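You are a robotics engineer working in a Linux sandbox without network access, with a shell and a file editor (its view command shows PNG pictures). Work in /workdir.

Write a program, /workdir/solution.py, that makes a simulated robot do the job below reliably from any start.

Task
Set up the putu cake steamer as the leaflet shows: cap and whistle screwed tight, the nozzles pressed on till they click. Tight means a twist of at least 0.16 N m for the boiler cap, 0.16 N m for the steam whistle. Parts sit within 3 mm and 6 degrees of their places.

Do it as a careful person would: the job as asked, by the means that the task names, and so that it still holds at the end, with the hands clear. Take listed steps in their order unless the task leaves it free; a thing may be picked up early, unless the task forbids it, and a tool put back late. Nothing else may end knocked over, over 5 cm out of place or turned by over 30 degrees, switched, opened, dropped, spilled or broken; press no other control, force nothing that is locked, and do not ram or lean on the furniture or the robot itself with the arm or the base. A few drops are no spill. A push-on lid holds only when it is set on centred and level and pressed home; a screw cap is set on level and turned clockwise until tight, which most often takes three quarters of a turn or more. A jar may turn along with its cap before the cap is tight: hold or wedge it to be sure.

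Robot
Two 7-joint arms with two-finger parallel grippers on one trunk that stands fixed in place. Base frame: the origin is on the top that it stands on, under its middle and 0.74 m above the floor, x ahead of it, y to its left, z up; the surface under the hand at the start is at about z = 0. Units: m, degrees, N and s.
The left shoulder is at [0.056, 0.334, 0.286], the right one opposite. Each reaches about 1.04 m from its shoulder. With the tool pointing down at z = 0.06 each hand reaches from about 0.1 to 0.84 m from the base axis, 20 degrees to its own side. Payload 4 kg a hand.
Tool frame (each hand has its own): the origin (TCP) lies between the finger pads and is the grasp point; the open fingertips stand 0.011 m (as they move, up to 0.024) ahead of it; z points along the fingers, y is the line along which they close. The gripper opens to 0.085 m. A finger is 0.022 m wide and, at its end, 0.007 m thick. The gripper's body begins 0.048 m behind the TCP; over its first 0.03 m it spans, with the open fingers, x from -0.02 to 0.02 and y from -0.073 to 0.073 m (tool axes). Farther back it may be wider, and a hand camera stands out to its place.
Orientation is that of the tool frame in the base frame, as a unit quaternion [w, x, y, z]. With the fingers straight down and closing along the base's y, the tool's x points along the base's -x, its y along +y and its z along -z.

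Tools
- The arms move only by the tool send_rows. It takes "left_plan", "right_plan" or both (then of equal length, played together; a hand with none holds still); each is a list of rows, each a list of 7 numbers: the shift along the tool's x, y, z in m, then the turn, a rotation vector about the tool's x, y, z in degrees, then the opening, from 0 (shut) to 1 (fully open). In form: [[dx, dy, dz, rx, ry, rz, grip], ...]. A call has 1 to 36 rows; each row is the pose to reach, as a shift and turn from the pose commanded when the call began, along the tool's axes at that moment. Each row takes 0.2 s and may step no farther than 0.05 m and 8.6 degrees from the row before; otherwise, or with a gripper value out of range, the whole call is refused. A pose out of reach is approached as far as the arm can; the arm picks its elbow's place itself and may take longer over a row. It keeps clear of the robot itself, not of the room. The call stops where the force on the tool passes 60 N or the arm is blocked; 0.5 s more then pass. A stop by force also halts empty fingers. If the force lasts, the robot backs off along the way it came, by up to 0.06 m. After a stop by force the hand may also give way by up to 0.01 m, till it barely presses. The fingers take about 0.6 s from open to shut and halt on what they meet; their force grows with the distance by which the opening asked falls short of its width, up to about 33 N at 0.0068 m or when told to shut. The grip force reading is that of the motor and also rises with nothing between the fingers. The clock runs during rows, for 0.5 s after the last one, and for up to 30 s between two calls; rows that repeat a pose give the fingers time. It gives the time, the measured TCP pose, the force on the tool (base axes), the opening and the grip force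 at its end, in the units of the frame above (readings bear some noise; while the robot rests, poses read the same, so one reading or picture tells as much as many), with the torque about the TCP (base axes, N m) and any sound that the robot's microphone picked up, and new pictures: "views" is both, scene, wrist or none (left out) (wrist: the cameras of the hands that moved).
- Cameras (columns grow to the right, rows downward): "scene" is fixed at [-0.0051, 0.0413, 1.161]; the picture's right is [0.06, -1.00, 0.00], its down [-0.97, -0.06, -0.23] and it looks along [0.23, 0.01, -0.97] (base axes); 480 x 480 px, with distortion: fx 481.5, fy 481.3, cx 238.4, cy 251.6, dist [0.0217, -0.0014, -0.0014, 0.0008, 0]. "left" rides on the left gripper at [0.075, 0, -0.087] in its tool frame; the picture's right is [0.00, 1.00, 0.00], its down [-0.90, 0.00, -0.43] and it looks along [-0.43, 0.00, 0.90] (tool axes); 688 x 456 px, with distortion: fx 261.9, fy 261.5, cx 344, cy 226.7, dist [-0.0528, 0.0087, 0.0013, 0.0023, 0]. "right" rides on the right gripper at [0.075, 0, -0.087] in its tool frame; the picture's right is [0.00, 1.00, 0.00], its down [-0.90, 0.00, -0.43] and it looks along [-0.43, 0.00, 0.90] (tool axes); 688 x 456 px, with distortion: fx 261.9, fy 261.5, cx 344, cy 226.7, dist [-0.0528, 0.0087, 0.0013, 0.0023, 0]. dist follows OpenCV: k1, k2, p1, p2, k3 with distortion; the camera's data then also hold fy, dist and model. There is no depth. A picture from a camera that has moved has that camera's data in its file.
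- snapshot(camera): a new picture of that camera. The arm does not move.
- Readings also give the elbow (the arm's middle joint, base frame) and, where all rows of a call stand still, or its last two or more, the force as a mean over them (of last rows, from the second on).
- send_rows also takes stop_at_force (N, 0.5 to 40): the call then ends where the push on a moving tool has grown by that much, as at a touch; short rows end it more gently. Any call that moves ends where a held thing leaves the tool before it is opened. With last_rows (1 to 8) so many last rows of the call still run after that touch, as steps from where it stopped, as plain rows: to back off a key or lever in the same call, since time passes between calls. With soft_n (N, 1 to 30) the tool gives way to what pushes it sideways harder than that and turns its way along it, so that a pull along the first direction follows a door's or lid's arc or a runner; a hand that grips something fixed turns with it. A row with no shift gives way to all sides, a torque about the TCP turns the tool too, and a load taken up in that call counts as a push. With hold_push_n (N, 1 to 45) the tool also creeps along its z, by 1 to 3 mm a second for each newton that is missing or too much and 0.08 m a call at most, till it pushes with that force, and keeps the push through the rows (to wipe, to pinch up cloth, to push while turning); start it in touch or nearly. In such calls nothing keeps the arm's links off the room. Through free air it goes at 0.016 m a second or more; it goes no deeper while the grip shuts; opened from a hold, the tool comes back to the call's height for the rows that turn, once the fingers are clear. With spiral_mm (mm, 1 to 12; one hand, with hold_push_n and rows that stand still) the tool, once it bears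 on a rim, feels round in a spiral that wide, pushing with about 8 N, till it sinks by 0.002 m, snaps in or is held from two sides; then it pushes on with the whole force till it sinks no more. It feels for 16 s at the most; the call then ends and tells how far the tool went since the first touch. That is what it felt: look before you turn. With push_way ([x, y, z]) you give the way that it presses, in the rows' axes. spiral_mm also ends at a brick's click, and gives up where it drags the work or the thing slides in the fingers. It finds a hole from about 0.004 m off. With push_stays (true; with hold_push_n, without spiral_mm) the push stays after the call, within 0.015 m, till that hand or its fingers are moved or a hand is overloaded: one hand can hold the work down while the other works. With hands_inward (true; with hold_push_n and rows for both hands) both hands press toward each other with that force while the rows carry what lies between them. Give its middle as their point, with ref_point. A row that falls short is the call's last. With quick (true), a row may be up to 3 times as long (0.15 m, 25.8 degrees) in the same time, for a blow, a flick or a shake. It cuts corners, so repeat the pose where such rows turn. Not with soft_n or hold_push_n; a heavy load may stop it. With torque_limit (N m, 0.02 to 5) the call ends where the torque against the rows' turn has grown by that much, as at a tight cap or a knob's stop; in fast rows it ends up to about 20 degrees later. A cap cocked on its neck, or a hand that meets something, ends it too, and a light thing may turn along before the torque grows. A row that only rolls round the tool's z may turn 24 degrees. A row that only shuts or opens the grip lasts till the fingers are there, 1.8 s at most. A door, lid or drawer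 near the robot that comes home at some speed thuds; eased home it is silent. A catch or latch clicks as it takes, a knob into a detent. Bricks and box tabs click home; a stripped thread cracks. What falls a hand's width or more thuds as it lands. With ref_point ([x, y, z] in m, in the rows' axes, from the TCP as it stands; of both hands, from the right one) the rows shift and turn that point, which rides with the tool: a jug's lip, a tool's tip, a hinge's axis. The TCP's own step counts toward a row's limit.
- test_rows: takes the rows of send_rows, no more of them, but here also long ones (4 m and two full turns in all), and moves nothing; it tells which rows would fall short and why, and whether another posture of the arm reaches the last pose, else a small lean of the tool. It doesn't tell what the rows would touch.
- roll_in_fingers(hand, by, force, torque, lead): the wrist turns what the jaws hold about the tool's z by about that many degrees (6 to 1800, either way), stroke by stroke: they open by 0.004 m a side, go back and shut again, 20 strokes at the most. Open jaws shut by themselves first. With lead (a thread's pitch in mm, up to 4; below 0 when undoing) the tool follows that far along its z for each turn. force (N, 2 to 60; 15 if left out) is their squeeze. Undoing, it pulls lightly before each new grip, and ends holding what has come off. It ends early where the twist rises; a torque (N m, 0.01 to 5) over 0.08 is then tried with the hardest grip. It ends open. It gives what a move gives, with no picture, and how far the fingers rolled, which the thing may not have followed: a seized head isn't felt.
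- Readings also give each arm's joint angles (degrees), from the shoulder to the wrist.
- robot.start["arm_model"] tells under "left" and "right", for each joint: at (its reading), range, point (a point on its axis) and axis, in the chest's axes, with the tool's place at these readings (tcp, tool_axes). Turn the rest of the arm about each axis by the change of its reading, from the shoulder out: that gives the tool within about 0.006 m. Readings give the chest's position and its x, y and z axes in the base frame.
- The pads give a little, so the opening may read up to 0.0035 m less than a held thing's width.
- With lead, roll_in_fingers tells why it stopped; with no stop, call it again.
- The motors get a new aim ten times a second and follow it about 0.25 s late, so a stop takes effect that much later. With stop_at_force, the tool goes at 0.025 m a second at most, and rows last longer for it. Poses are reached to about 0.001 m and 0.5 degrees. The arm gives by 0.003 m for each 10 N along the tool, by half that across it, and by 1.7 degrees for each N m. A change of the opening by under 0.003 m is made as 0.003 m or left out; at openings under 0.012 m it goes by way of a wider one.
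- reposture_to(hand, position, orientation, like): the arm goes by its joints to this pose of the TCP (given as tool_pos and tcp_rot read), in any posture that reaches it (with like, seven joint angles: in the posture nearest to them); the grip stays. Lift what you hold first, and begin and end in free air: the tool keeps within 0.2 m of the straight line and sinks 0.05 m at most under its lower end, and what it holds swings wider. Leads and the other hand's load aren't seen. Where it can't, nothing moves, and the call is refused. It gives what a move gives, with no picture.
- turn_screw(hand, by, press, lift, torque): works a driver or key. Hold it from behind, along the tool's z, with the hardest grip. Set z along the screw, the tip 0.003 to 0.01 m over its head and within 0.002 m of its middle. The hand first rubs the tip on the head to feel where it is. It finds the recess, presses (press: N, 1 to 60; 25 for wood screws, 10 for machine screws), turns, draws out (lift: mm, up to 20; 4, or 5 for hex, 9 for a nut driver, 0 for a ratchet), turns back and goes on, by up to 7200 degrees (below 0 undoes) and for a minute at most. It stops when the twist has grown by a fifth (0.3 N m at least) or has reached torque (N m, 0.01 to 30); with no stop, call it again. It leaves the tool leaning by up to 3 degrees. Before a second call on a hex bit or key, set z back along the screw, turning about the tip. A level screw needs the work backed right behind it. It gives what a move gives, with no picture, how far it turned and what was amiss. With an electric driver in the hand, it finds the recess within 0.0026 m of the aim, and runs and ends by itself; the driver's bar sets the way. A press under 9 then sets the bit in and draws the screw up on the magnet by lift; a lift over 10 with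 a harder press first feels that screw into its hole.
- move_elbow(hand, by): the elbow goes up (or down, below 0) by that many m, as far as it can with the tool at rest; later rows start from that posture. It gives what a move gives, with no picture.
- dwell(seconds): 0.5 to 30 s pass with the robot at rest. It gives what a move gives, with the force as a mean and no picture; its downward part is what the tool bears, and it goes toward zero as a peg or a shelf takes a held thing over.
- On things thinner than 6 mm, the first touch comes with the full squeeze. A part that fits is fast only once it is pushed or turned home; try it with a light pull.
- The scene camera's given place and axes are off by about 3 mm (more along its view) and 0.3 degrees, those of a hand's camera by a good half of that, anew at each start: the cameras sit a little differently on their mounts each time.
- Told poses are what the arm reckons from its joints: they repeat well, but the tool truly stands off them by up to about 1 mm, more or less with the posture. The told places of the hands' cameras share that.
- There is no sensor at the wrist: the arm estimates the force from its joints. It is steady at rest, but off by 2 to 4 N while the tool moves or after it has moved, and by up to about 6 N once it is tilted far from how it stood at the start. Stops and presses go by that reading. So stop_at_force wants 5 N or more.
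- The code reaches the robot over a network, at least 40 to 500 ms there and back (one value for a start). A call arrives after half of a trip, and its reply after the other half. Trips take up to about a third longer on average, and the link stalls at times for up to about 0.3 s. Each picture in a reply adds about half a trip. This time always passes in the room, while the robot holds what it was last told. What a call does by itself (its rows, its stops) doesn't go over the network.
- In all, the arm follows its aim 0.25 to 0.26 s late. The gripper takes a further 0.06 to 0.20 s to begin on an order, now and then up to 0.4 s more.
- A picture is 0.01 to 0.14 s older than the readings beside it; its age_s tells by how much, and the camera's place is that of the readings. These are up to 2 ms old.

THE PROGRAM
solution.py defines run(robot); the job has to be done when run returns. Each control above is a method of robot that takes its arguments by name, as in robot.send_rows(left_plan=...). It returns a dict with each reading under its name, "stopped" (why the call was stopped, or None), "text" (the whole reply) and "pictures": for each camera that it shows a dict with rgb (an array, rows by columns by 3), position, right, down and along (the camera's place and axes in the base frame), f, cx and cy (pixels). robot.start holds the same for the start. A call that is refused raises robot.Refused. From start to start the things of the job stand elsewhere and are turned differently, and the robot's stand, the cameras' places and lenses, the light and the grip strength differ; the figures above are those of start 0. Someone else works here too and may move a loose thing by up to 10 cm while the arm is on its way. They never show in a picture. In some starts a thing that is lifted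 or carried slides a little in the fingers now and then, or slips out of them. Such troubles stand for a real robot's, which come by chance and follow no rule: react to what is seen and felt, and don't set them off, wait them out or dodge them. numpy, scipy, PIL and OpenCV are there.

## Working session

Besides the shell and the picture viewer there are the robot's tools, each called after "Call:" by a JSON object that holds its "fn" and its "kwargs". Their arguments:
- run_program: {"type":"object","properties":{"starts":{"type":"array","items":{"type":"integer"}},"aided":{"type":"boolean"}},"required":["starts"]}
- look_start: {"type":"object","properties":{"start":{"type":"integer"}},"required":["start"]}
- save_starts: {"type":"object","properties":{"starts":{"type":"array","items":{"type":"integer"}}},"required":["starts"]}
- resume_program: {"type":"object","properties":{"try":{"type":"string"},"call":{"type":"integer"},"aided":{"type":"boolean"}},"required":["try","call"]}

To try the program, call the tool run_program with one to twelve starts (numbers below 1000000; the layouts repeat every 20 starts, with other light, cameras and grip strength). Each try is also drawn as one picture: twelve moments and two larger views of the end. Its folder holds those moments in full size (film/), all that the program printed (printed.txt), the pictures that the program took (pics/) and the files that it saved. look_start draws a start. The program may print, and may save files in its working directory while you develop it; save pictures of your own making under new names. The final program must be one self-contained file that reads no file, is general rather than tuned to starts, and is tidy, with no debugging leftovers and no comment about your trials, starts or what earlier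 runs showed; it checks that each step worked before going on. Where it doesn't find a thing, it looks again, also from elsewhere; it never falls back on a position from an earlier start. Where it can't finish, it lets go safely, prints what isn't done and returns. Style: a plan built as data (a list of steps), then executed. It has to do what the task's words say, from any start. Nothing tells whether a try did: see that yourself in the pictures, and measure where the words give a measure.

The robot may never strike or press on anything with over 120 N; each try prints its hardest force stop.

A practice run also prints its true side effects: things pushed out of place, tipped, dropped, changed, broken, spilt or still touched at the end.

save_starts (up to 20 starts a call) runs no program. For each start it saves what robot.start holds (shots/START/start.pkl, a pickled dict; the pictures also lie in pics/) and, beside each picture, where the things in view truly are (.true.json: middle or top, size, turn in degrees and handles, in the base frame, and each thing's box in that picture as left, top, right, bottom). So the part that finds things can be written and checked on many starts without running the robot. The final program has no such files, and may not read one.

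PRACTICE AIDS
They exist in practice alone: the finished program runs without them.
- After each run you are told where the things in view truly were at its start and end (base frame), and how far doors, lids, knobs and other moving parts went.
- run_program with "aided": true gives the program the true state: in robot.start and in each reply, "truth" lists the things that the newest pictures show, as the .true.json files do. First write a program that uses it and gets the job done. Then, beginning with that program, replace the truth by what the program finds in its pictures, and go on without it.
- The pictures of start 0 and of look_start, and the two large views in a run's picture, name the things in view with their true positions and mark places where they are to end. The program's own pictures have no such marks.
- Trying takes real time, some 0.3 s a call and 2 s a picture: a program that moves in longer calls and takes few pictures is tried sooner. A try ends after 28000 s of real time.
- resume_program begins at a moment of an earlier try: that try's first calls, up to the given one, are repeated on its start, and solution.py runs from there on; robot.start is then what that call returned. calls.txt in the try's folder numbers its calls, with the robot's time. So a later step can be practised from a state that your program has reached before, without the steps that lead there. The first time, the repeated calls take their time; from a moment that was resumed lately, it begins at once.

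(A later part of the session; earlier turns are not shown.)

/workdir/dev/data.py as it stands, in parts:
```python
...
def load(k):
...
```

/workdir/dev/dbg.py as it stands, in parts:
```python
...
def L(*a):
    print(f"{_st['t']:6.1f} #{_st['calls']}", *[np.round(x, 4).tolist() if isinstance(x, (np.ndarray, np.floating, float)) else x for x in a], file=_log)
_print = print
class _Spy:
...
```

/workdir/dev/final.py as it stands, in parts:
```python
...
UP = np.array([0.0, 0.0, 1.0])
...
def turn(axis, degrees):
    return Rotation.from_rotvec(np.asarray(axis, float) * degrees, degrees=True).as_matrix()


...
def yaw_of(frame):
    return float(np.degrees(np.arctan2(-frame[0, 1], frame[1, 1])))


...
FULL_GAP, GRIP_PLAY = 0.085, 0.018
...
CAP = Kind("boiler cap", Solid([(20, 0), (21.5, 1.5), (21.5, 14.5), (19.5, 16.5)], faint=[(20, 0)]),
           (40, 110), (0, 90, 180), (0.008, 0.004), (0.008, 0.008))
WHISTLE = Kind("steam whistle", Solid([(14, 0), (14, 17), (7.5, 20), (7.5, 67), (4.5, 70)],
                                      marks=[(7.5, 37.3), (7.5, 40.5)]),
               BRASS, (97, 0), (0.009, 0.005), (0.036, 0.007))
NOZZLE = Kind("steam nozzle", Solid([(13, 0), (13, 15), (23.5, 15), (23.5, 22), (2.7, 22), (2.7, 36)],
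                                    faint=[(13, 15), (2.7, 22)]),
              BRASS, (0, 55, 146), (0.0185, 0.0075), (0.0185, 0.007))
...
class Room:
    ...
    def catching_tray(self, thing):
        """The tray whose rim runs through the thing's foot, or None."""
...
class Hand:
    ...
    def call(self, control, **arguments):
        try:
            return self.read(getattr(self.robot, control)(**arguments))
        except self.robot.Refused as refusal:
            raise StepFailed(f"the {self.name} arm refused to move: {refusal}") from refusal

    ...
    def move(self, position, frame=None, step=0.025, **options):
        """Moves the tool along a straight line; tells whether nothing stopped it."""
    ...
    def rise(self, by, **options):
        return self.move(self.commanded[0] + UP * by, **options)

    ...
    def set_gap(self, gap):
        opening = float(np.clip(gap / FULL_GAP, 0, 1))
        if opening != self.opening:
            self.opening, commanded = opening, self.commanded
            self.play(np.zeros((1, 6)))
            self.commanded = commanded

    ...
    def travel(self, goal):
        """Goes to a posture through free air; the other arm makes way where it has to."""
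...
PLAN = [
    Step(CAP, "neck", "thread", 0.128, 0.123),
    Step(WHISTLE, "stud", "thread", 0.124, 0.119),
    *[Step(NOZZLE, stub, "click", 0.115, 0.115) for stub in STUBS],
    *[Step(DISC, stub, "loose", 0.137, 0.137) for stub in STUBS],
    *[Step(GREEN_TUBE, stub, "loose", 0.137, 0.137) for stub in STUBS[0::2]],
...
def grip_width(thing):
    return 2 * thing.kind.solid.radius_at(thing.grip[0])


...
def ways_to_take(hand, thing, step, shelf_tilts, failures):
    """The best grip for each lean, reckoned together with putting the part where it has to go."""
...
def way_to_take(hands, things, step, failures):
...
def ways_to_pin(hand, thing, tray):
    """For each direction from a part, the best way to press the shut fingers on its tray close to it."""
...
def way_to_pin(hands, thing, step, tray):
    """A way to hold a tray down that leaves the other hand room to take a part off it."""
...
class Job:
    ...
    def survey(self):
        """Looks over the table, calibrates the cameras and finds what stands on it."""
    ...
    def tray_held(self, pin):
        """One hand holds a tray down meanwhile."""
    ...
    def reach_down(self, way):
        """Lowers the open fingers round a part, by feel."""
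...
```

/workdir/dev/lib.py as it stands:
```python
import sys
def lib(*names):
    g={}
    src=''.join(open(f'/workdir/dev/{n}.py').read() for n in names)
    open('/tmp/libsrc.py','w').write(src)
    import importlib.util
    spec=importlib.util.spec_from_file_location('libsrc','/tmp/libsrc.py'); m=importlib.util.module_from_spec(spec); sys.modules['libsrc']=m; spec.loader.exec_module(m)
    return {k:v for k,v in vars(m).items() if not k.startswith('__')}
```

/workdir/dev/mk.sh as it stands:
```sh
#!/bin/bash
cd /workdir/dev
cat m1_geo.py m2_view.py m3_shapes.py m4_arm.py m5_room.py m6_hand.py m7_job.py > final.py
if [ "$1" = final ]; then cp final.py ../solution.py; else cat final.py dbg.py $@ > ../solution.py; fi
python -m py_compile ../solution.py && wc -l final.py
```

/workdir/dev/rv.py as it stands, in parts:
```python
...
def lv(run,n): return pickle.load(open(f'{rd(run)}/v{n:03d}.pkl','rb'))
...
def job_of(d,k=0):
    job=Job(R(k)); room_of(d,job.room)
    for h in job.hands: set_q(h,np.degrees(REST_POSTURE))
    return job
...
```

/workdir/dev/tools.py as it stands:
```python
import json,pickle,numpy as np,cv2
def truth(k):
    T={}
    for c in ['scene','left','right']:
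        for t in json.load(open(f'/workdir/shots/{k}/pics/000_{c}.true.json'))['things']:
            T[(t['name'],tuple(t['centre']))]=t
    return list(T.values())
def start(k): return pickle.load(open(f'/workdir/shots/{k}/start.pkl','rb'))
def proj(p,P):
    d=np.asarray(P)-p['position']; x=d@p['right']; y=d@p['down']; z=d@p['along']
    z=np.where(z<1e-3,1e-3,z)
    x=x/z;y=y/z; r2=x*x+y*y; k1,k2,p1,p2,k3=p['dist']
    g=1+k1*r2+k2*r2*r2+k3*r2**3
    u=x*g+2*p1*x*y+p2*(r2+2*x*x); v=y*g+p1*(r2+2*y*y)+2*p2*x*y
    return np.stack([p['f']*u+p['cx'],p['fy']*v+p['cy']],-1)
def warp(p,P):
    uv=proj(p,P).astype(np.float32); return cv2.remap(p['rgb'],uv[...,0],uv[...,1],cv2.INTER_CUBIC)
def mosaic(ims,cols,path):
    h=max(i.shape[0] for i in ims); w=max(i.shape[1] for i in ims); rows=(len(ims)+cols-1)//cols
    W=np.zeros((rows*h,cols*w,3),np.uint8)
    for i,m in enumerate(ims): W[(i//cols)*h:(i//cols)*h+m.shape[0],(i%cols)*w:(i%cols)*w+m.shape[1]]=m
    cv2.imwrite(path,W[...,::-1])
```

View /workdir/runs/019_start1/film.png

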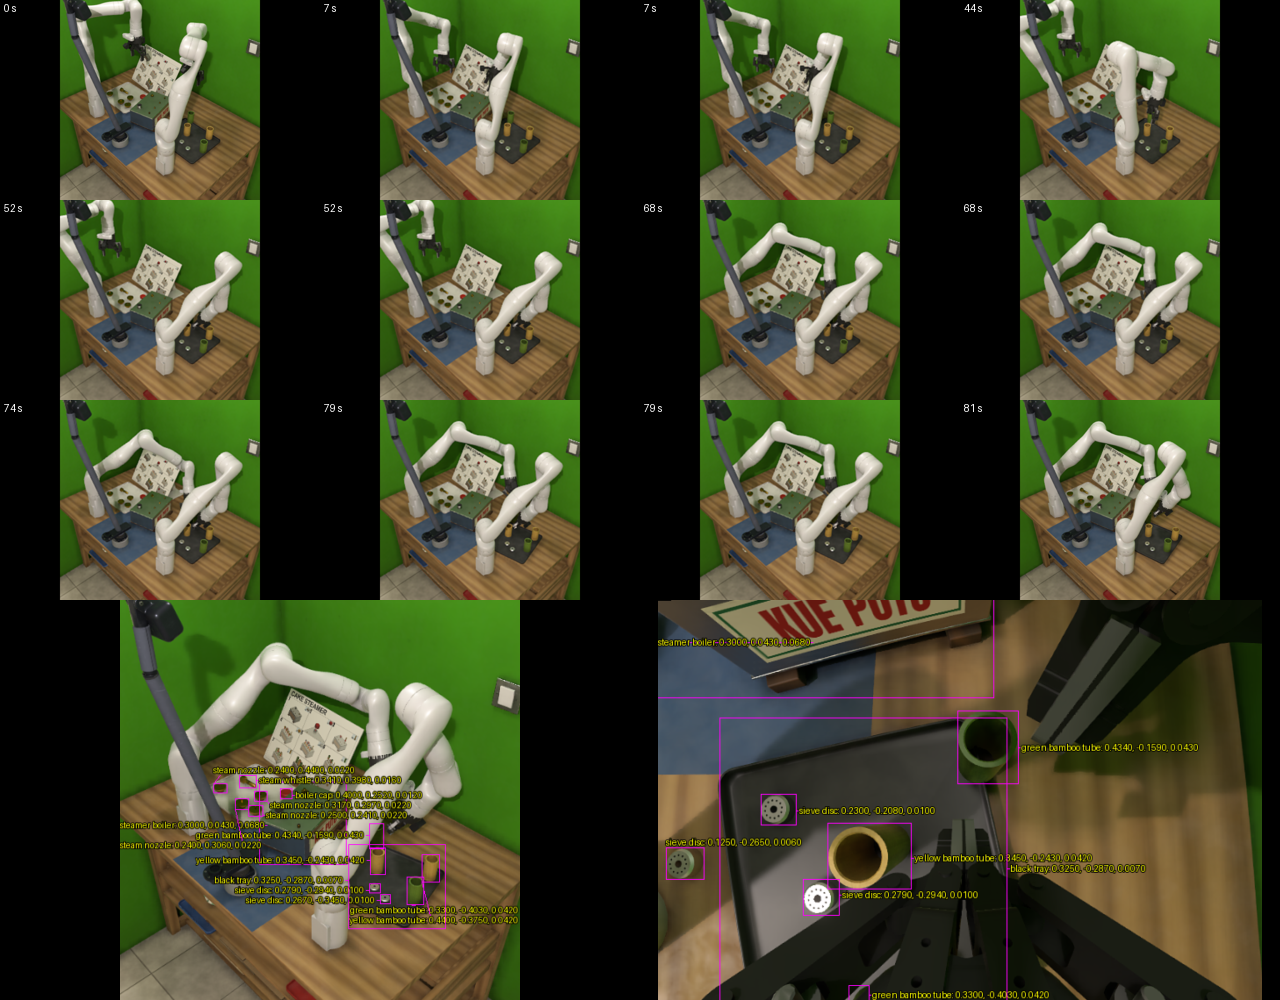

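```bash
cd /workdir/runs/019_start1 && cat log.txt | cut -c1-260 | sed -n 14,40p; cd /workdir; python - <<'E'
import json,glob
for k in (1,21,5,25,8,28):
    f=glob.glob(f'shots/{k}/pics/*scene*.true.json')
    print(k,f)
    if f:
        T=json.load(open(f[0]))
        T=T if isinstance(T,list) else T.get('things',T)
        for t in T:
            if 'tray' in t['name'] or ('green' in t['name'] and k%20==1) or ('nozzle' in t['name'] and k%20!=1): print('  ',{a:b for a,b in t.items() if a!='box'})
E
```

```text
  11.5 #10 way right cost 10.7 yaw 165 lean -28 [0.4465, -0.1686, 0.0695]  green tube o=[447.8, -168.9, 4.5] a=[0.002, -0.001, 1.0] TRUE err=[-1.1, 0.1, -1.0] tilt=0 yaw=90.0 cpu 0.4
  11.5 #10 way right cost 18.0 yaw 180 lean -28 [0.4465, -0.169, 0.0695]  green tube o=[447.8, -168.9, 4.5] a=[0.002, -0.001, 1.0] TRUE err=[-1.1, 0.1, -1.0] tilt=0 yaw=90.0 cpu 0.4
  11.5 #10 no way 0.1
  11.5 #10 no way 0.1
  11.5 #10 way left cost 8.3 yaw -165 lean -28 [0.4465, -0.1694, 0.0695]  green tube o=[447.8, -168.9, 4.5] a=[0.002, -0.001, 1.0] TRUE err=[-1.1, 0.1, -1.0] tilt=0 yaw=90.0 cpu 0.9
  11.5 #10 way left cost 12.4 yaw 180 lean -14 [0.4445, -0.169, 0.0688]  green tube o=[447.8, -168.9, 4.5] a=[0.002, -0.001, 1.0] TRUE err=[-1.1, 0.1, -1.0] tilt=0 yaw=90.0 cpu 0.2
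  11.5 #10 way left cost 5.6 yaw -120 lean -28 [0.4472, -0.1703, 0.0695]  green tube o=[447.8, -168.9, 4.5] a=[0.002, -0.001, 1.0] TRUE err=[-1.1, 0.1, -1.0] tilt=0 yaw=90.0 cpu 0.1
  11.5 #10 way left cost 4.6 yaw -120 lean -28 [0.4472, -0.1703, 0.0695]  green tube o=[447.8, -168.9, 4.5] a=[0.002, -0.001, 1.0] TRUE err=[-1.1, 0.1, -1.0] tilt=0 yaw=90.0 cpu 0.2
  11.5 #10 way right cost 3.8 yaw -90 lean 30 [0.4159, -0.2364, 0.0303]    cpu 6.2
  43.7 #11     repo l  [0.2156, 0.3287, 0.3883] F [-0.4, -1.9, -2.3] g 0.0851 q [1, -22, 0, 108, 0, 94, 147] 
  45.3 #12     send r  [0.261, -0.3156, 0.2431] F [-0.1, -0.6, -0.1] g 0.0 q [-3, -5, -1, 125, -5, 67, 150] 
  47.6 #13     repo r  [0.4159, -0.2361, 0.1252] F [-1.9, -1.4, 0.9] g 0.0 q [-20, 28, -14, 120, -36, 42, 126] 
  52.5 #14     send r {'stop_at_force': 8} [0.4157, -0.2357, 0.0301] F [-1.2, -2.7, 1.2] g 0.0 q [-24, 44, -19, 123, -40, 26, 137] {'stopped': "21 (right hand): touch; the commanded pose now lies on the row's line, as far along as the tool got", '21 (right han
  54.3 #15     send r  [0.4156, -0.2357, 0.0299] F [-3.5, -3.7, 21.6] g 0.0 q [-24, 44, -20, 123, -40, 26, 138] 
  54.3 #15 way left cost 4.6 yaw -120 lean -28 [0.4472, -0.1703, 0.0695]  green tube o=[447.8, -168.9, 4.5] a=[0.002, -0.001, 1.0] TRUE err=[-1.1, 0.1, 0.0] tilt=0 yaw=90.0 cpu 0.2
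  55.7 #16     send l  [0.2157, 0.3288, 0.3881] F [-0.4, -2.3, -2.5] g 0.0604 q [1, -22, 0, 108, 0, 94, 147] 
  68.1 #17     repo l  [0.4472, -0.1708, 0.1646] F [-0.1, 0.3, -0.4] g 0.0604 q [40, 47, 3, 68, -33, 64, -84] 
  68.1 #18 look 6 left
  68.1 #18   examine green tube [0.449, -0.17] 0.57 TRUE err=[-0.3, -0.5, -0.8] tilt=0 yaw=90.0
  68.1 #18 way left cost 2.4 yaw -120 lean -28 [0.4479, -0.1707, 0.0686]  green tube o=[448.7, -169.7, 3.7] a=[0.0, 0.006, 1.0] TRUE err=[-0.3, -0.5, -0.8] tilt=0 yaw=90.0 cpu 0.2
  69.5 #19     send l  [0.4476, -0.1714, 0.1636] F [-0.5, 0.5, -0.1] g 0.0604 q [40, 47, 3, 68, -33, 64, -84] 
  74.1 #20     send l {'stop_at_force': 8} [0.4478, -0.1706, 0.0686] F [0.2, -1.4, -0.9] g 0.0604 q [39, 54, 0, 72, -35, 54, -78] 
  75.8 #21     send l  [0.4479, -0.1704, 0.069] F [0.0, -1.5, -0.9] g 0.0414 q [39, 54, 0, 72, -35, 54, -77] 
  77.8 #22     send l  [0.4456, -0.1681, 0.0705] F [2.1, -5.2, -21.2] g 0.0414 q [39, 54, 1, 73, -35, 55, -78] 
  79.4 #23     send l  [0.4527, -0.1739, 0.1813] F [-0.5, 0.1, -4.1] g 0.0 q [40, 46, 2, 68, -33, 64, -83] {'stopped': '4 (left hand): the held thing left the tool', '4 (left hand)': 'the held thing left the tool'}
  81.0 #24     send r  [0.4161, -0.2356, 0.1252] F [-1.0, -2.1, 0.8] g 0.0 q [-22, 29, -16, 120, -34, 41, 126] 
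  81.0 #24 FAIL take the green tube slipped out of the fingers
1 ['shots/1/pics/000_scene.true.json']
   {'name': 'green bamboo tube', 'centre': [0.307, -0.392, 0.042], 'size': [0.042, 0.042, 0.075], 'yaw': -20.0, 'tilt': 0, 'foot_top_z': [0.004, 0.079]}
   {'name': 'green bamboo tube', 'centre': [0.449, -0.169, 0.043], 'size': [0.042, 0.042, 0.075], 'yaw': 90.0, 'tilt': 0, 'foot_top_z': [0.005, 0.08]}
   {'name': 'black tray', 'centre': [0.315, -0.27, 0.007], 'size': [0.3, 0.27, 0.014], 'yaw': -90.0, 'tilt': 0, 'foot_top_z': [0.0, 0.014]}
21 ['shots/21/pics/000_scene.true.json']
   {'name': 'green bamboo tube', 'centre': [0.307, -0.392, 0.042], 'size': [0.042, 0.042, 0.075], 'yaw': -20.0, 'tilt': 0, 'foot_top_z': [0.004, 0.079]}
   {'name': 'green bamboo tube', 'centre': [0.449, -0.169, 0.043], 'size': [0.042, 0.042, 0.075], 'yaw': 90.0, 'tilt': 0, 'foot_top_z': [0.005, 0.08]}
5 ['shots/5/pics/000_scene.true.json']
   {'name': 'steam nozzle', 'centre': [0.244, 0.464, 0.022], 'size': [0.047, 0.047, 0.036], 'yaw': -66.0, 'tilt': 0, 'foot_top_z': [0.004, 0.04]}
   {'name': 'steam nozzle', 'centre': [0.359, 0.274, 0.022], 'size': [0.047, 0.047, 0.036], 'yaw': -2.0, 'tilt': 0, 'foot_top_z': [0.004, 0.04]}
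   {'name': 'steam nozzle', 'centre': [0.227, 0.25, 0.023], 'size': [0.047, 0.047, 0.036], 'yaw': -92.0, 'tilt': 0, 'foot_top_z': [0.005, 0.041]}
   {'name': 'steam nozzle', 'centre': [0.332, 0.351, 0.022], 'size': [0.047, 0.047, 0.036], 'yaw': -150.0, 'tilt': 0, 'foot_top_z': [0.004, 0.04]}
25 ['shots/25/pics/000_scene.true.json']
   {'name': 'steam nozzle', 'centre': [0.244, 0.464, 0.022], 'size': [0.047, 0.047, 0.036], 'yaw': -66.0, 'tilt': 0, 'foot_top_z': [0.004, 0.04]}
   {'name': 'steam nozzle', 'centre': [0.359, 0.274, 0.022], 'size': [0.047, 0.047, 0.036], 'yaw': -2.0, 'tilt': 0, 'foot_top_z': [0.004, 0.04]}
   {'name': 'steam nozzle', 'centre': [0.227, 0.25, 0.023], 'size': [0.047, 0.047, 0.036], 'yaw': -92.0, 'tilt': 0, 'foot_top_z': [0.005, 0.041]}
   {'name': 'steam nozzle', 'centre': [0.332, 0.351, 0.022], 'size': [0.047, 0.047, 0.036], 'yaw': -150.0, 'tilt': 0, 'foot_top_z': [0.004, 0.04]}
8 ['shots/8/pics/000_scene.true.json']
   {'name': 'steam nozzle', 'centre': [0.24, 0.34, 0.022], 'size': [0.047, 0.047, 0.036], 'yaw': 180.0, 'tilt': 0, 'foot_top_z': [0.004, 0.04]}
   {'name': 'steam nozzle', 'centre': [0.397, 0.404, 0.019], 'size': [0.047, 0.047, 0.036], 'yaw': -50.0, 'tilt': 4, 'foot_top_z': [-0.001, 0.039]}
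   {'name': 'steam nozzle', 'centre': [0.236, 0.116, 0.022], 'size': [0.047, 0.047, 0.036], 'yaw': 70.0, 'tilt': 0, 'foot_top_z': [0.004, 0.04]}
   {'name': 'steam nozzle', 'centre': [0.386, 0.114, 0.022], 'size': [0.047, 0.047, 0.036], 'yaw': 51.0, 'tilt': 0, 'foot_top_z': [0.004, 0.04]}
28 ['shots/28/pics/000_scene.true.json']
   {'name': 'steam nozzle', 'centre': [0.24, 0.34, 0.022], 'size': [0.047, 0.047, 0.036], 'yaw': 180.0, 'tilt': 0, 'foot_top_z': [0.004, 0.04]}
   {'name': 'steam nozzle', 'centre': [0.397, 0.404, 0.019], 'size': [0.047, 0.047, 0.036], 'yaw': -50.0, 'tilt': 4, 'foot_top_z': [-0.001, 0.039]}
   {'name': 'steam nozzle', 'centre': [0.236, 0.116, 0.022], 'size': [0.047, 0.047, 0.036], 'yaw': 70.0, 'tilt': 0, 'foot_top_z': [0.004, 0.04]}
   {'name': 'steam nozzle', 'centre': [0.386, 0.114, 0.022], 'size': [0.047, 0.047, 0.036], 'yaw': 51.0, 'tilt': 0, 'foot_top_z': [0.004, 0.04]}
   {'name': 'black tray', 'centre': [0.336, -0.373, 0.007], 'size': [0.3, 0.27, 0.014], 'yaw': -86.0, 'tilt': 0, 'foot_top_z': [0.0, 0.014]}
```

```bash
cd /workdir/dev && cat ex7.py; for r in 017_start1 017_start5 018_start1 018_start5; do echo == $r; tail -n 22 ../runs/$r/log.txt | cut -c1-200; done; sed -n '/def _exp/,$p' ../runs/017_start1/solution.py; python -c "import mujoco" 
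```

```text
def _exp(robot):
    job = Job(robot); room = job.room
    k = 1 if any('boiler' in t['name'] and abs(t['centre'][0]-0.3)<0.002 and abs(t['centre'][1]-0.043)<0.002 for t in robot.start['truth']) else 5
    T = robot.start['truth']; b = [t for t in T if t['name']=='steamer boiler'][0]
    room.boiler = (np.array(b['centre'])*[1,1,0], turn(UP, b['yaw'])); room.walls['left'] = wall_body(LEVEL[1], 0.64); room.leaflet=(LEAFLET_BOARD, np.array([0.488,0.3,0]), LEAFLET_SLOPE)
    if k == 1: thing, hand, yaw = Thing(GREEN_TUBE, np.array([0.449,-0.169,0.005]), UP), job.hands[1], 0
    else: thing, hand, yaw = Thing(NOZZLE, np.array([0.227,0.25,0.005]), UP), job.hands[0], 0
    def tr(tag):
        r = robot.snapshot(camera='scene'); r2 = robot.snapshot(camera=hand.name); TT = r['truth'] + r2['truth']
        L('TRUTH', tag, [(t['name'][:5], t['centre'], t['tilt'], t['yaw']) for t in TT if ('tray' in t['name'] and t['centre'][1]*thing.origin[1]>0) or np.linalg.norm(np.array(t['centre'][:2])-thing.origin[:2])<0.03][:3])
    hand.other.rest()
    P, F, _ = grip_poses(thing, 0.005, [0])
    w = best_way(hand, hand.options([(P+UP*r, F) for r in (0, LIFT)], grip_width(thing)+GRIP_PLAY), (P, F), thing=thing)
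    hand.set_gap(grip_width(thing)+GRIP_PLAY); hand.travel(w.posture); tr('above')
    t = [t for t in _st['truth'] if 'tray' in t['name']]
    ty = min(t, key=lambda t: abs(t['centre'][1]-thing.origin[1])); fr = turn(UP, ty['yaw']+90); p = (thing.origin-ty['centre'])@fr
    along = fr[:, 1] if abs(abs(p[0])-0.132) < abs(abs(p[1])-0.147) else fr[:, 0]
    L('tray', p, along)
    score = np.abs(F[:, :, 1] @ along) if k == 1 else np.abs(F[:, :, 0] @ along)
    keep = score > 0.985
    P, F = P[keep], F[keep]
    w = best_way(hand, hand.options([(P+UP*r, F) for r in (0, LIFT)], grip_width(thing)+GRIP_PLAY), (P, F), thing=thing)
    hand.travel(w.posture); job.reach_down(w); hand.set_gap(0); tr('gripped')
    p0 = hand.commanded[0]
    for z in (0.004, 0.008, 0.014, 0.02):
        hand.move(p0+UP*z, step=0.002); tr(f'lift {z}')
    hand.move(p0, step=0.002); tr('down')
    across = np.cross(along, UP); f0 = hand.frame
    for a in (14, -14, 0):
        fr = turn(across, a) @ f0
        rv = Rotation.from_matrix(hand.frame.T @ fr).as_rotvec(degrees=True)
        rows = np.c_[np.zeros((14, 3)), np.outer(np.arange(1, 15)/14, rv)]
        hand.play(rows, hold_push_n=20, push_way=(-UP@hand.frame).tolist(), ref_point=((np.r_[thing.origin[:2], 0.008]-hand.position)@hand.frame).tolist()); tr(f'rock {a}')
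    p0 = hand.position
    for z in (0.01, 0.025):
        hand.move(p0+UP*z, step=0.002); tr(f'lift {z}')
def run(robot):
    try: _exp(_Spy(robot))
    except Exception: L(_tb.format_exc())
== 017_start1
  15.9 #9     send r  [0.4487, -0.1693, 0.0679] F [-0.4, -0.9, 0.3] g 0.0414 q [7, 37, -22, 109, 21, 38, 138] 
  15.9 #11 TRUTH gripped [('green', [0.449, -0.169, 0.043], 0, 90.0), ('black', [0.315, -0.27, 0.007], 0, -90.0), ('green', [0.449, -0.169, 0.043], 0, 90.0)]
  17.5 #12     send r  [0.4489, -0.1687, 0.0715] F [-1.3, 0.1, -3.4] g 0.0414 q [7, 36, -22, 109, 21, 38, 138] 
  17.5 #14 TRUTH lift 0.004 [('green', [0.449, -0.169, 0.046], 0, 90.0), ('black', [0.315, -0.27, 0.009], 1, -90.0), ('green', [0.449, -0.169, 0.046], 0, 90.0)]
  19.1 #15     send r  [0.4487, -0.1689, 0.0749] F [-0.6, -1.7, -2.6] g 0.0414 q [7, 36, -23, 109, 21, 39, 138] 
  19.1 #17 TRUTH lift 0.008 [('green', [0.449, -0.169, 0.049], 1, 90.0), ('black', [0.316, -0.27, 0.011], 1, -90.0), ('green', [0.449, -0.169, 0.049], 1, 90.0)]
  20.9 #18     send r  [0.4489, -0.1691, 0.0821] F [-0.7, -0.6, -2.9] g 0.0414 q [6, 35, -23, 109, 20, 40, 139] 
  20.9 #20 TRUTH lift 0.014 [('green', [0.449, -0.169, 0.056], 2, 90.0), ('black', [0.317, -0.269, 0.014], 3, -90.0), ('green', [0.449, -0.169, 0.056], 2, 90.0)]
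  22.8 #21     send r  [0.4491, -0.1688, 0.0882] F [-0.6, -2.1, -3.0] g 0.0414 q [6, 35, -24, 108, 20, 41, 139] 
  22.8 #23 TRUTH lift 0.02 [('green', [0.449, -0.168, 0.063], 4, 90.0), ('black', [0.318, -0.269, 0.017], 4, -90.0), ('green', [0.449, -0.168, 0.063], 4, 90.0)]
  26.0 #24     send r  [0.4489, -0.1691, 0.068] F [0.8, -0.4, -2.1] g 0.0414 q [7, 37, -22, 109, 22, 38, 138] 
  26.0 #26 TRUTH down [('green', [0.449, -0.169, 0.043], 0, 90.0), ('black', [0.315, -0.27, 0.007], 0, -90.0), ('green', [0.449, -0.169, 0.043], 0, 90.0)]
  29.6 #27     send r {'hold_push_n': 20} [0.4526, -0.1798, 0.0566] F [0.4, 2.6, 13.1] g 0.0502 q [-10, 40, -32, 114, 18, 27, 150] 
  29.6 #29 TRUTH rock 14 [('green', [0.452, -0.179, 0.042], 2, 89.0), ('black', [0.316, -0.276, 0.007], 0, -91.0), ('green', [0.452, -0.179, 0.042], 2, 89.0)]
  33.4 #30     send r {'hold_push_n': 20} [0.4533, -0.1619, 0.0408] F [0.2, -4.3, 17.6] g 0.0543 q [20, 42, -15, 104, 27, 44, 128] 
  33.4 #32 TRUTH rock -14 [('green', [0.453, -0.161, 0.042], 1, 92.0), ('black', [0.323, -0.266, 0.007], 0, -88.0), ('green', [0.454, -0.161, 0.042], 1, 92.0)]
  37.0 #33     send r {'hold_push_n': 20} [0.4533, -0.1625, 0.0448] F [-0.1, 4.9, 18.2] g 0.0433 q [10, 40, -20, 108, 24, 36, 135] 
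  37.0 #35 TRUTH rock 0 [('green', [0.454, -0.162, 0.042], 0, 92.0), ('black', [0.323, -0.267, 0.007], 0, -88.0), ('green', [0.454, -0.162, 0.042], 0, 92.0)]
  39.2 #36     send r  [0.4504, -0.1678, 0.0451] F [1.1, 0.9, 2.2] g 0.0426 q [9, 40, -21, 109, 24, 36, 135] 
  39.2 #38 TRUTH lift 0.01 [('green', [0.451, -0.168, 0.042], 1, 91.0), ('black', [0.319, -0.271, 0.007], 0, -89.0), ('green', [0.451, -0.168, 0.042], 1, 91.0)]
  42.9 #39     send r  [0.4533, -0.1628, 0.0685] F [-0.3, -1.5, -5.3] g 0.0414 q [9, 38, -22, 106, 23, 42, 136] 
  42.9 #41 TRUTH lift 0.025 [('green', [0.456, -0.163, 0.064], 4, 93.0), ('black', [0.331, -0.272, 0.02], 5, -87.0), ('green', [0.456, -0.163, 0.064], 4, 93.0)]
== 017_start5
   2.4 #1     repo r  [0.2155, -0.3285, 0.3883] F [2.5, -0.9, 0.4] g 0.0851 q [3, -22, 2, 108, 0, 94, 136] 
   3.6 #2     send l  [0.5009, 0.4285, 0.3485] F [0.0, 0.0, 0.0] g 0.0653 q [26, 27, 63, 77, -24, 90, -145] 
   3.6 #2 Traceback (most recent call last):
  File "solution.py", line 1754, in run
    try: _exp(_Spy(robot))
         ~~~~^^^^^^^^^^^^^
  File "solution.py", line 1730, in _exp
    hand.set_gap(grip_width(thing)+GRIP_PLAY); hand.travel(w.posture); tr('above')
                                                           ^^^^^^^^^
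AttributeError: 'NoneType' object has no attribute 'posture'

== 018_start1
  File "solution.py", line 1615, in take
    self.grip_and_lift(way)
    ~~~~~~~~~~~~~~~~~~^^^^^
  File "solution.py", line 1629, in grip_and_lift
    hand.rise(LIFT - 0.02)
    ~~~~~~~~~^^^^^^^^^^^^^
  File "solution.py", line 988, in rise
    return self.move(self.commanded[0] + UP * by, **options)
           ~~~~~~~~~^^^^^^^^^^^^^^^^^^^^^^^^^^^^^^^^^^^^^^^^
  File "solution.py", line 979, in move
    stopped = self.play(np.outer(np.r_[np.arange(1, count + 1) / count, 1], row), **options)["stopped"]
              ~~~~~~~~~^^^^^^^^^^^^^^^^^^^^^^^^^^^^^^^^^^^^^^^^^^^^^^^^^^^^^^^^^^^^^^^^^^^^^
  File "solution.py", line 971, in play
    return self.call("send_rows", **{self.name + "_plan": plan}, views="none", **options)
           ~~~~~~~~~^^^^^^^^^^^^^^^^^^^^^^^^^^^^^^^^^^^^^^^^^^^^^^^^^^^^^^^^^^^^^^^^^^^^^
  File "solution.py", line 962, in call
    return self.read(getattr(self.robot, control)(**arguments))
           ~~~~~~~~~^^^^^^^^^^^^^^^^^^^^^^^^^^^^^^^^^^^^^^^^^^^
  File "solution.py", line 957, in read
    raise Dropped(self, thing)
<run_path>.Dropped: the green tube slipped out of the fingers

== 018_start5
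  12.4 #7     repo r  [0.3886, -0.0405, 0.2825] F [0.1, -2.0, 0.9] g 0.0851 q [37, 22, 1, 84, -7, 79, 126] 
  12.4 #8 look 3 right
  15.7 #9     repo r  [0.4207, -0.3163, 0.2735] F [0.5, -0.1, 0.5] g 0.0851 q [-1, 14, 1, 97, -5, 76, 149] 
  15.7 #10 look 4 right
  18.6 #11     repo r  [0.2611, -0.3154, 0.2433] F [2.4, -1.0, 1.0] g 0.0851 q [-3, -5, 0, 125, -5, 67, 150] 
  18.6 #12 look 5 right
  18.6 #12 survey cpu 24.6 14 things [[1.48, -0.7, -2.84, 0.08, -0.06, -0.08], [-1.08, 0.77, -0.72, 0.1, -0.02, 0.04]]
  18.6 #12 way left cost 3.3 yaw -150 lean -28 [0.2273, 0.2514, 0.0355]  steam nozzle o=[225.7, 250.9, 2.0] a=[0.027, -0.005, 1.0] TRUE err=[-0.8, 0.8, -3.0] tilt=0 yaw=-92.0 cpu 0.6
  44.9 #13     send l  [0.216, 0.3285, 0.3888] F [0.0, 0.4, -0.1] g 0.0653 q [-3, -22, -1, 108, 0, 94, -149] 
  47.3 #14     repo r  [0.2157, -0.3288, 0.3889] F [0.7, -2.1, -0.3] g 0.0851 q [2, -22, 1, 108, 0, 94, 149] 
  54.4 #15     repo l  [0.2272, 0.2513, 0.1305] F [2.6, -0.9, 1.7] g 0.0653 q [-19, 22, -25, 131, -9, 52, -30] 
  54.4 #16 look 6 left
  54.4 #16   examine steam nozzle [0.226, 0.25] 0.78 TRUE err=[-1.1, -0.4, -2.5] tilt=0 yaw=-92.0
  54.4 #16 way left cost 1.9 yaw -150 lean -28 [0.226, 0.2495, 0.0335]  steam nozzle o=[224.9, 248.9, 0.0] a=[0.0, -0.0, 1.0] TRUE err=[-2.1, -1.1, -5.0] tilt=0 yaw=-92.0 cpu 0.6
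  54.4 #16 no way 1.3
  58.1 #17     send l  [0.2261, 0.2492, 0.1286] F [0.8, -0.6, 1.3] g 0.0653 q [-19, 23, -25, 131, -9, 51, -30] 
  63.1 #18     send l {'stop_at_force': 8} [0.2255, 0.2492, 0.0339] F [0.7, 0.1, 1.7] g 0.0653 q [-14, 40, -20, 135, -5, 30, -30] 
  65.1 #19     send l  [0.2258, 0.2493, 0.0341] F [0.9, 0.2, 2.0] g 0.0461 q [-14, 40, -20, 135, -5, 30, -30] 
  67.1 #20     send l  [0.2261, 0.2497, 0.0537] F [0.3, -2.0, -4.0] g 0.0461 q [-15, 36, -22, 135, -6, 34, -30] 
  68.9 #21     send l  [0.2259, 0.2496, 0.129] F [1.1, -1.1, -3.6] g 0.0461 q [-18, 22, -24, 131, -9, 51, -29] 
  68.9 #21 took steam nozzle o=[15.2, -0.0, 30.6] a=[-0.469, -0.0, -0.883]
  68.9 #22 [('white tray', [0.314, 0.389, 0.059], 16)]
def _exp(robot):
    job = Job(robot); room = job.room
    k = 1 if any('boiler' in t['name'] and abs(t['centre'][0]-0.3)<0.002 and abs(t['centre'][1]-0.043)<0.002 for t in robot.start['truth']) else 5
    T = robot.start['truth']; b = [t for t in T if t['name']=='steamer boiler'][0]
    room.boiler = (np.array(b['centre'])*[1,1,0], turn(UP, b['yaw'])); room.walls['left'] = wall_body(LEVEL[1], 0.64); room.leaflet=(LEAFLET_BOARD, np.array([0.488,0.3,0]), LEAFLET_SLOPE)
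    if k == 1: thing, hand, yaw = Thing(GREEN_TUBE, np.array([0.449,-0.169,0.005]), UP), job.hands[1], 0
    else: thing, hand, yaw = Thing(NOZZLE, np.array([0.227,0.25,0.005]), UP), job.hands[0], 0
    def tr(tag):
        r = robot.snapshot(camera='scene'); r2 = robot.snapshot(camera=hand.name); TT = r['truth'] + r2['truth']
        L('TRUTH', tag, [(t['name'][:5], t['centre'], t['tilt'], t['yaw']) for t in TT if ('tray' in t['name'] and t['centre'][1]*thing.origin[1]>0) or np.linalg.norm(np.array(t['centre'][:2])-thing.origin[:2])<0.03][:3])
    hand.other.rest()
    P, F, _ = grip_poses(thing, 0.005, [0])
    w = best_way(hand, hand.options([(P+UP*r, F) for r in (0, LIFT)], grip_width(thing)+GRIP_PLAY), (P, F), thing=thing)
    hand.set_gap(grip_width(thing)+GRIP_PLAY); hand.travel(w.posture); tr('above')
    t = [t for t in _st['truth'] if 'tray' in t['name']]
    ty = min(t, key=lambda t: abs(t['centre'][1]-thing.origin[1])); fr = turn(UP, ty['yaw']+90); p = (thing.origin-ty['centre'])@fr
    along = fr[:, 1] if abs(abs(p[0])-0.132) < abs(abs(p[1])-0.147) else fr[:, 0]
    L('tray', p, along)
    score = np.abs(F[:, :, 1] @ along) if k == 1 else np.abs(F[:, :, 0] @ along)
    keep = score > 0.985
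    P, F = P[keep], F[keep]
    w = best_way(hand, hand.options([(P+UP*r, F) for r in (0, LIFT)], grip_width(thing)+GRIP_PLAY), (P, F), thing=thing)
    hand.travel(w.posture); job.reach_down(w); hand.set_gap(0); tr('gripped')
    p0 = hand.commanded[0]
    for z in (0.004, 0.008, 0.014, 0.02):
        hand.move(p0+UP*z, step=0.002); tr(f'lift {z}')
    hand.move(p0, step=0.002); tr('down')
    across = np.cross(along, UP); f0 = hand.frame
    for a in (14, -14, 0):
        fr = turn(across, a) @ f0
        rv = Rotation.from_matrix(hand.frame.T @ fr).as_rotvec(degrees=True)
        rows = np.c_[np.zeros((14, 3)), np.outer(np.arange(1, 15)/14, rv)]
        hand.play(rows, hold_push_n=20, push_way=(-UP@hand.frame).tolist(), ref_point=((np.r_[thing.origin[:2], 0.008]-hand.position)@hand.frame).tolist()); tr(f'rock {a}')
    p0 = hand.position
    for z in (0.01, 0.025):
        hand.move(p0+UP*z, step=0.002); tr(f'lift {z}')
def run(robot):
    try: _exp(_Spy(robot))
    except Exception: L(_tb.format_exc())
```

```bash
cd /workdir/dev && cat > ex9.py <<'E'

def _exp(robot):
    job = Job(robot); room = job.room; job.survey()
    thing = [t for t in room.loose if room.catching_tray(t)][0]; tray = room.catching_tray(thing)
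    step = [s for s in PLAN if s.kind is thing.kind][0]
    pin = way_to_pin(job.hands, thing, step, tray); hand = pin.hand.other
    def tr(tag):
        r2 = robot.snapshot(camera=hand.name); TT = r2['truth']; r = hand.call('dwell', seconds=0.5)
        L('TRUTH', tag, [(t['name'][:5], t['centre'], t['tilt'], t['yaw']) for t in TT if ('tray' in t['name'] and t['centre'][1]*thing.origin[1]>0) or np.linalg.norm(np.array(t['centre'][:2])-thing.origin[:2])<0.04][:3],
          'F', r[hand.name+'_wrist_force'], 'T', r[hand.name+'_ft_torque'], 'pin', r[pin.hand.name+'_wrist_force'], r[pin.hand.name+'_tool_pos'], 'at', hand.position, 'gap', hand.gap)
    with job.tray_held(pin):
        pin.hand.rise(-0.014, step=0.002)
        w = way_to_take([hand], [thing], step, [])
        hand.set_gap(grip_width(thing)+GRIP_PLAY); hand.travel(w.posture); job.reach_down(w); hand.set_gap(0); tr('gripped')
        p0, f0 = hand.commanded
        def go(p, f):
            hand.commanded = go.at; hand.move(p, f, step=0.002); go.at = p, f
        go.at = p0, f0
        go(p0+UP*0.02, f0); tr('pull 20')
        for i in range(2): hand.call('dwell', seconds=20); tr('dwell')
        for a in (12, -12, 0):
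            go(p0+UP*0.02, turn(UP, a)@f0); tr(f'twist {a}')
        for z in (0.026, 0.032, 0.038):
            go(p0+UP*z, f0); tr(f'pull {z}')
        hand.set_gap(0.06)
def run(robot):
    try: _exp(_Spy(robot))
    except Exception: L(_tb.format_exc()); _print('CRASH', _tb.format_exc()[-300:])
E
./mk.sh ex9.py
```

```text
1749 final.py
```

Call:
{"fn": "run_program", "kwargs": {"starts": [1], "aided": true}}

```text
start 1: the program ran to its end; ended at 137 s after 52 calls; force stops 0; side effects: none; picture: runs/020_start1/film.png
truly, at the start (base frame, m): steamer boiler middle [0.3, 0.043, 0.068], turned 15.0 degrees; sieve disc middle [0.24, -0.171, 0.01], turned 180.0 degrees; green bamboo tube middle [0.307, -0.392, 0.042], turned -20.0 degrees; sieve disc middle [0.267, -0.261, 0.01], turned -94.0 degrees; yellow bamboo tube middle [0.421, -0.346, 0.042], turned 98.0 degrees; sieve disc middle [0.125, -0.265, 0.006], turned -148.0 degrees; green bamboo tube middle [0.449, -0.169, 0.043], turned 90.0 degrees; sieve disc middle [0.252, -0.323, 0.01], turned 175.0 degrees; yellow bamboo tube middle [0.345, -0.232, 0.042], turned -142.0 degrees; boiler cap middle [0.4, 0.252, 0.012], turned -36.0 degrees; steam whistle middle [0.341, 0.398, 0.016], turned -80.0 degrees; steam nozzle middle [0.24, 0.44, 0.022], turned 180.0 degrees; steam nozzle middle [0.317, 0.297, 0.022], turned 166.0 degrees; steam nozzle middle [0.24, 0.306, 0.022], turned 180.0 degrees; steam nozzle middle [0.25, 0.241, 0.022], turned 174.0 degrees; black tray middle [0.315, -0.27, 0.007], turned -90.0 degrees
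truly, at the end (base frame, m): steamer boiler middle [0.3, 0.043, 0.068], turned 15.0 degrees; sieve disc middle [0.24, -0.172, 0.01], turned 180.0 degrees; green bamboo tube middle [0.307, -0.393, 0.042], turned -20.0 degrees; sieve disc middle [0.267, -0.262, 0.01], turned -95.0 degrees; yellow bamboo tube middle [0.421, -0.35, 0.042], turned 98.0 degrees; sieve disc middle [0.125, -0.265, 0.006], turned -148.0 degrees; green bamboo tube middle [0.449, -0.169, 0.047], turned 90.0 degrees; sieve disc middle [0.252, -0.324, 0.01], turned 175.0 degrees; yellow bamboo tube middle [0.345, -0.233, 0.042], turned -142.0 degrees; boiler cap middle [0.4, 0.252, 0.012], turned -36.0 degrees; steam whistle middle [0.341, 0.398, 0.016], turned -80.0 degrees; steam nozzle middle [0.24, 0.44, 0.022], turned 180.0 degrees; steam nozzle middle [0.317, 0.297, 0.022], turned 166.0 degrees; steam nozzle middle [0.24, 0.306, 0.022], turned 180.0 degrees; steam nozzle middle [0.25, 0.241, 0.022], turned 174.0 degrees; black tray middle [0.315, -0.271, 0.007], turned -90.0 degrees
```

```bash
cd /workdir/runs/020_start1 && grep -E "TRUTH|stopped|Error" log.txt | cut -c1-330
```

```text
  44.0 #14     send r {'stop_at_force': 8} [0.4157, -0.2372, 0.0301] F [-1.2, -2.2, 2.4] g 0.0 q [-24, 44, -20, 123, -40, 26, 137] {'stopped': "21 (right hand): touch; the commanded pose now lies on the row's line, as far along as the tool got", '21 (right hand)': "touch; the commanded pose now lies on the row's line, as far alo
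  70.0 #23 TRUTH gripped [('green', [0.448, -0.169, 0.042], 0, 90.0), ('black', [0.315, -0.27, 0.007], 0, -90.0)] F [1.7, 0.7, -1.1] T [0.41, -0.15, -0.07] pin [-7.2, -5.6, 58.2] [0.4157, -0.2373, 0.0297] at [0.4479, -0.1702, 0.0695] gap 0.0414
  74.2 #26 TRUTH pull 20 [('green', [0.448, -0.167, 0.043], 0, 90.0), ('black', [0.315, -0.269, 0.007], 0, -90.0)] F [7.3, -6.4, -22.2] T [0.05, -0.38, 0.02] pin [-7.0, -3.5, 58.6] [0.4154, -0.2359, 0.0298] at [0.4472, -0.1683, 0.07] gap 0.0414
  96.0 #29 TRUTH dwell [('green', [0.448, -0.167, 0.045], 0, 90.0), ('black', [0.315, -0.269, 0.007], 0, -90.0)] F [6.1, -4.6, -22.8] T [0.12, -0.38, 0.0] pin [-6.9, -3.4, 58.5] [0.4154, -0.2359, 0.0298] at [0.4471, -0.1679, 0.0722] gap 0.0414
 117.8 #32 TRUTH dwell [('green', [0.448, -0.167, 0.046], 0, 90.0), ('black', [0.315, -0.269, 0.007], 0, -90.0)] F [5.4, -3.4, -22.2] T [0.21, -0.32, -0.01] pin [-6.9, -3.3, 58.3] [0.4154, -0.2359, 0.0298] at [0.4473, -0.1676, 0.0739] gap 0.0414
 120.2 #35 TRUTH twist 12 [('green', [0.448, -0.166, 0.047], 1, 90.0), ('black', [0.315, -0.269, 0.007], 0, -90.0)] F [4.5, -5.2, -18.3] T [-0.24, -0.2, -0.26] pin [-7.0, -3.3, 58.2] [0.4154, -0.2359, 0.0298] at [0.447, -0.1702, 0.0808] gap 0.0403
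 122.8 #38 TRUTH twist -12 [('green', [0.448, -0.166, 0.047], 1, 90.0), ('black', [0.315, -0.269, 0.007], 0, -90.0)] F [-2.7, 1.3, -11.3] T [0.11, 0.24, 0.02] pin [-7.0, -3.3, 58.1] [0.4154, -0.2359, 0.0298] at [0.4455, -0.1702, 0.0864] gap 0.0403
 125.2 #41 TRUTH twist 0 [('green', [0.449, -0.166, 0.047], 2, 90.0), ('black', [0.315, -0.269, 0.007], 0, -90.0)] F [0.4, -2.3, -9.5] T [0.07, 0.11, -0.31] pin [-6.9, -3.4, 58.1] [0.4154, -0.2359, 0.0298] at [0.4468, -0.1705, 0.088] gap 0.041
 127.8 #44 TRUTH pull 0.026 [('green', [0.448, -0.166, 0.047], 2, 90.0), ('black', [0.315, -0.269, 0.007], 0, -90.0)] F [1.5, -4.3, -16.0] T [0.02, 0.14, -0.22] pin [-7.0, -3.4, 58.2] [0.4154, -0.2359, 0.0298] at [0.4462, -0.1702, 0.0882] gap 0.041
 130.6 #47 TRUTH pull 0.032 [('green', [0.448, -0.166, 0.047], 2, 90.0), ('black', [0.315, -0.269, 0.007], 0, -90.0)] F [1.8, -3.2, -17.8] T [0.02, 0.12, -0.16] pin [-6.9, -3.4, 58.2] [0.4154, -0.2359, 0.0298] at [0.4465, -0.1695, 0.0934] gap 0.041
 132.8 #48     send l  [0.4474, -0.1697, 0.1074] F [0.1, 0.0, -0.8] g 0.0 q [39, 51, 0, 72, -34, 58, -81] {'stopped': '5 (left hand): the held thing left the tool', '5 (left hand)': 'the held thing left the tool'}
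 134.0 #50 TRUTH pull 0.038 [('green', [0.447, -0.166, 0.047], 2, 90.0), ('black', [0.314, -0.269, 0.007], 0, -90.0)] F [0.1, -0.5, -0.7] T [0.12, 0.16, -0.17] pin [-2.3, -2.0, 2.5] [0.4153, -0.2358, 0.0301] at [0.4474, -0.1697, 0.1074] gap 0.0
```

```bash
cd /workdir/dev && export OMP_NUM_THREADS=1 && cat > t_pin.py <<'E'
from rv import *
d=lv('018_start5',6); job=job_of(d,5); room=job.room
for t in room.loose: print(t.kind.name, t.middle, bool(room.catching_tray(t)))
print(room.boiler[0], yaw_of(room.boiler[1]), [(o, yaw_of(f)) for o,f in room.trays], d['walls'])
thing=[t for t in room.loose if room.catching_tray(t)][0]; tray=room.catching_tray(thing)
step=PLAN[5]
room.loose=[t for t in room.loose if t is thing or t.kind not in (CAP,WHISTLE,NOZZLE)]
lean=lambda f: round(float(np.degrees(np.arctan2(f[2,0],-f[2,2]))))
for h in job.hands:
    for w in filter(None,ways_to_take(h,thing,step,[None],[])): print('take',h.name,round(w.cost,1),round(yaw_of(w.frame)),lean(w.frame),np.degrees(w.posture).round())
    for w in filter(None,ways_to_pin(h,thing,tray)): print('pin',h.name,round(w.cost,1),w.position,round(yaw_of(w.frame)),lean(w.frame),np.degrees(w.posture).round())
E
python t_pin.py
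```

```text
green tube [ 0.339 -0.18   0.041] False
green tube [ 0.413 -0.172  0.041] False
yellow tube [ 0.419 -0.305  0.041] False
yellow tube [ 0.413 -0.095  0.042] False
steam whistle [0.364 0.508 0.016] False
steam nozzle [0.331 0.352 0.02 ] False
steam nozzle [0.359 0.275 0.021] False
steam nozzle [0.245 0.464 0.022] False
steam nozzle [0.226 0.251 0.02 ] True
boiler cap [0.426 0.433 0.012] False
sieve disc [ 0.278 -0.319  0.01 ] False
sieve disc [ 0.131 -0.126  0.004] False
sieve disc [ 0.24  -0.253  0.01 ] False
sieve disc [ 0.128 -0.222  0.005] False
[ 0.264  0.088 -0.   ] -179.63078306329513 [(array([ 0.316, -0.218,  0.   ]), -0.08298257910786834), (array([ 0.321,  0.398, -0.   ]), -1.9359788283859005)] {'left': np.float64(0.6930000000000003), 'back': np.float64(0.7330000000000003)}
take left 3.5 -165 -28 [ 10.  22.   3. 129. -13.  57. -12.]
take left 5.1 180 -14 [-11.  15. -34. 135.   4.  45. -26.]
take left 5.7 -30 12 [-25.  24. -65. 136.  26.  49. 150.]
take left 2.9 15 24 [-12.  21. -26. 131.  -3.  52. 153.]
take left 3.4 30 35 [-20.  28. -24. 127.  -9.  57. 153.]
take left 4.4 30 45 [-22.  37. -23. 122.  -9.  64. 155.]
take left 5.6 30 55 [-24.  45. -23. 116.  -9.  71. 156.]
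pin left -0.1 [0.269 0.285 0.029] 60 42 [-40.  34. -22. 125. -18.  57. 152.]
pin left -0.2 [0.254 0.299 0.029] 60 42 [-44.  34. -23. 127. -15.  57. 153.]
pin left -0.0 [0.234 0.305 0.029] 60 42 [-47.  33. -23. 129. -14.  56. 155.]
pin left 0.9 [0.214 0.299 0.029] 60 42 [-48.  31. -23. 133. -14.  54. 156.]
take right 9.7 180 -28 [ 69.  60.  21.  50. -41.  91. -50.]
take right 6.3 0 35 [ 59.  63.   0.  44. -30.  92. 125.]
take right 7.1 0 45 [ 56.  70.  -0.  35. -36. 102. 125.]
pin right 3.9 [0.308 0.285 0.029] -15 42 [ 51.  75.  -0.  23. -38. 100. 113.]
pin right 3.2 [0.268 0.292 0.029] -15 42 [ 54.  70.  -0.  35. -39.  93. 115.]
pin right 5.6 [0.238 0.303 0.03 ] 0 30 [ 59.  74. -20.  20.  -8.  99. 112.]
```

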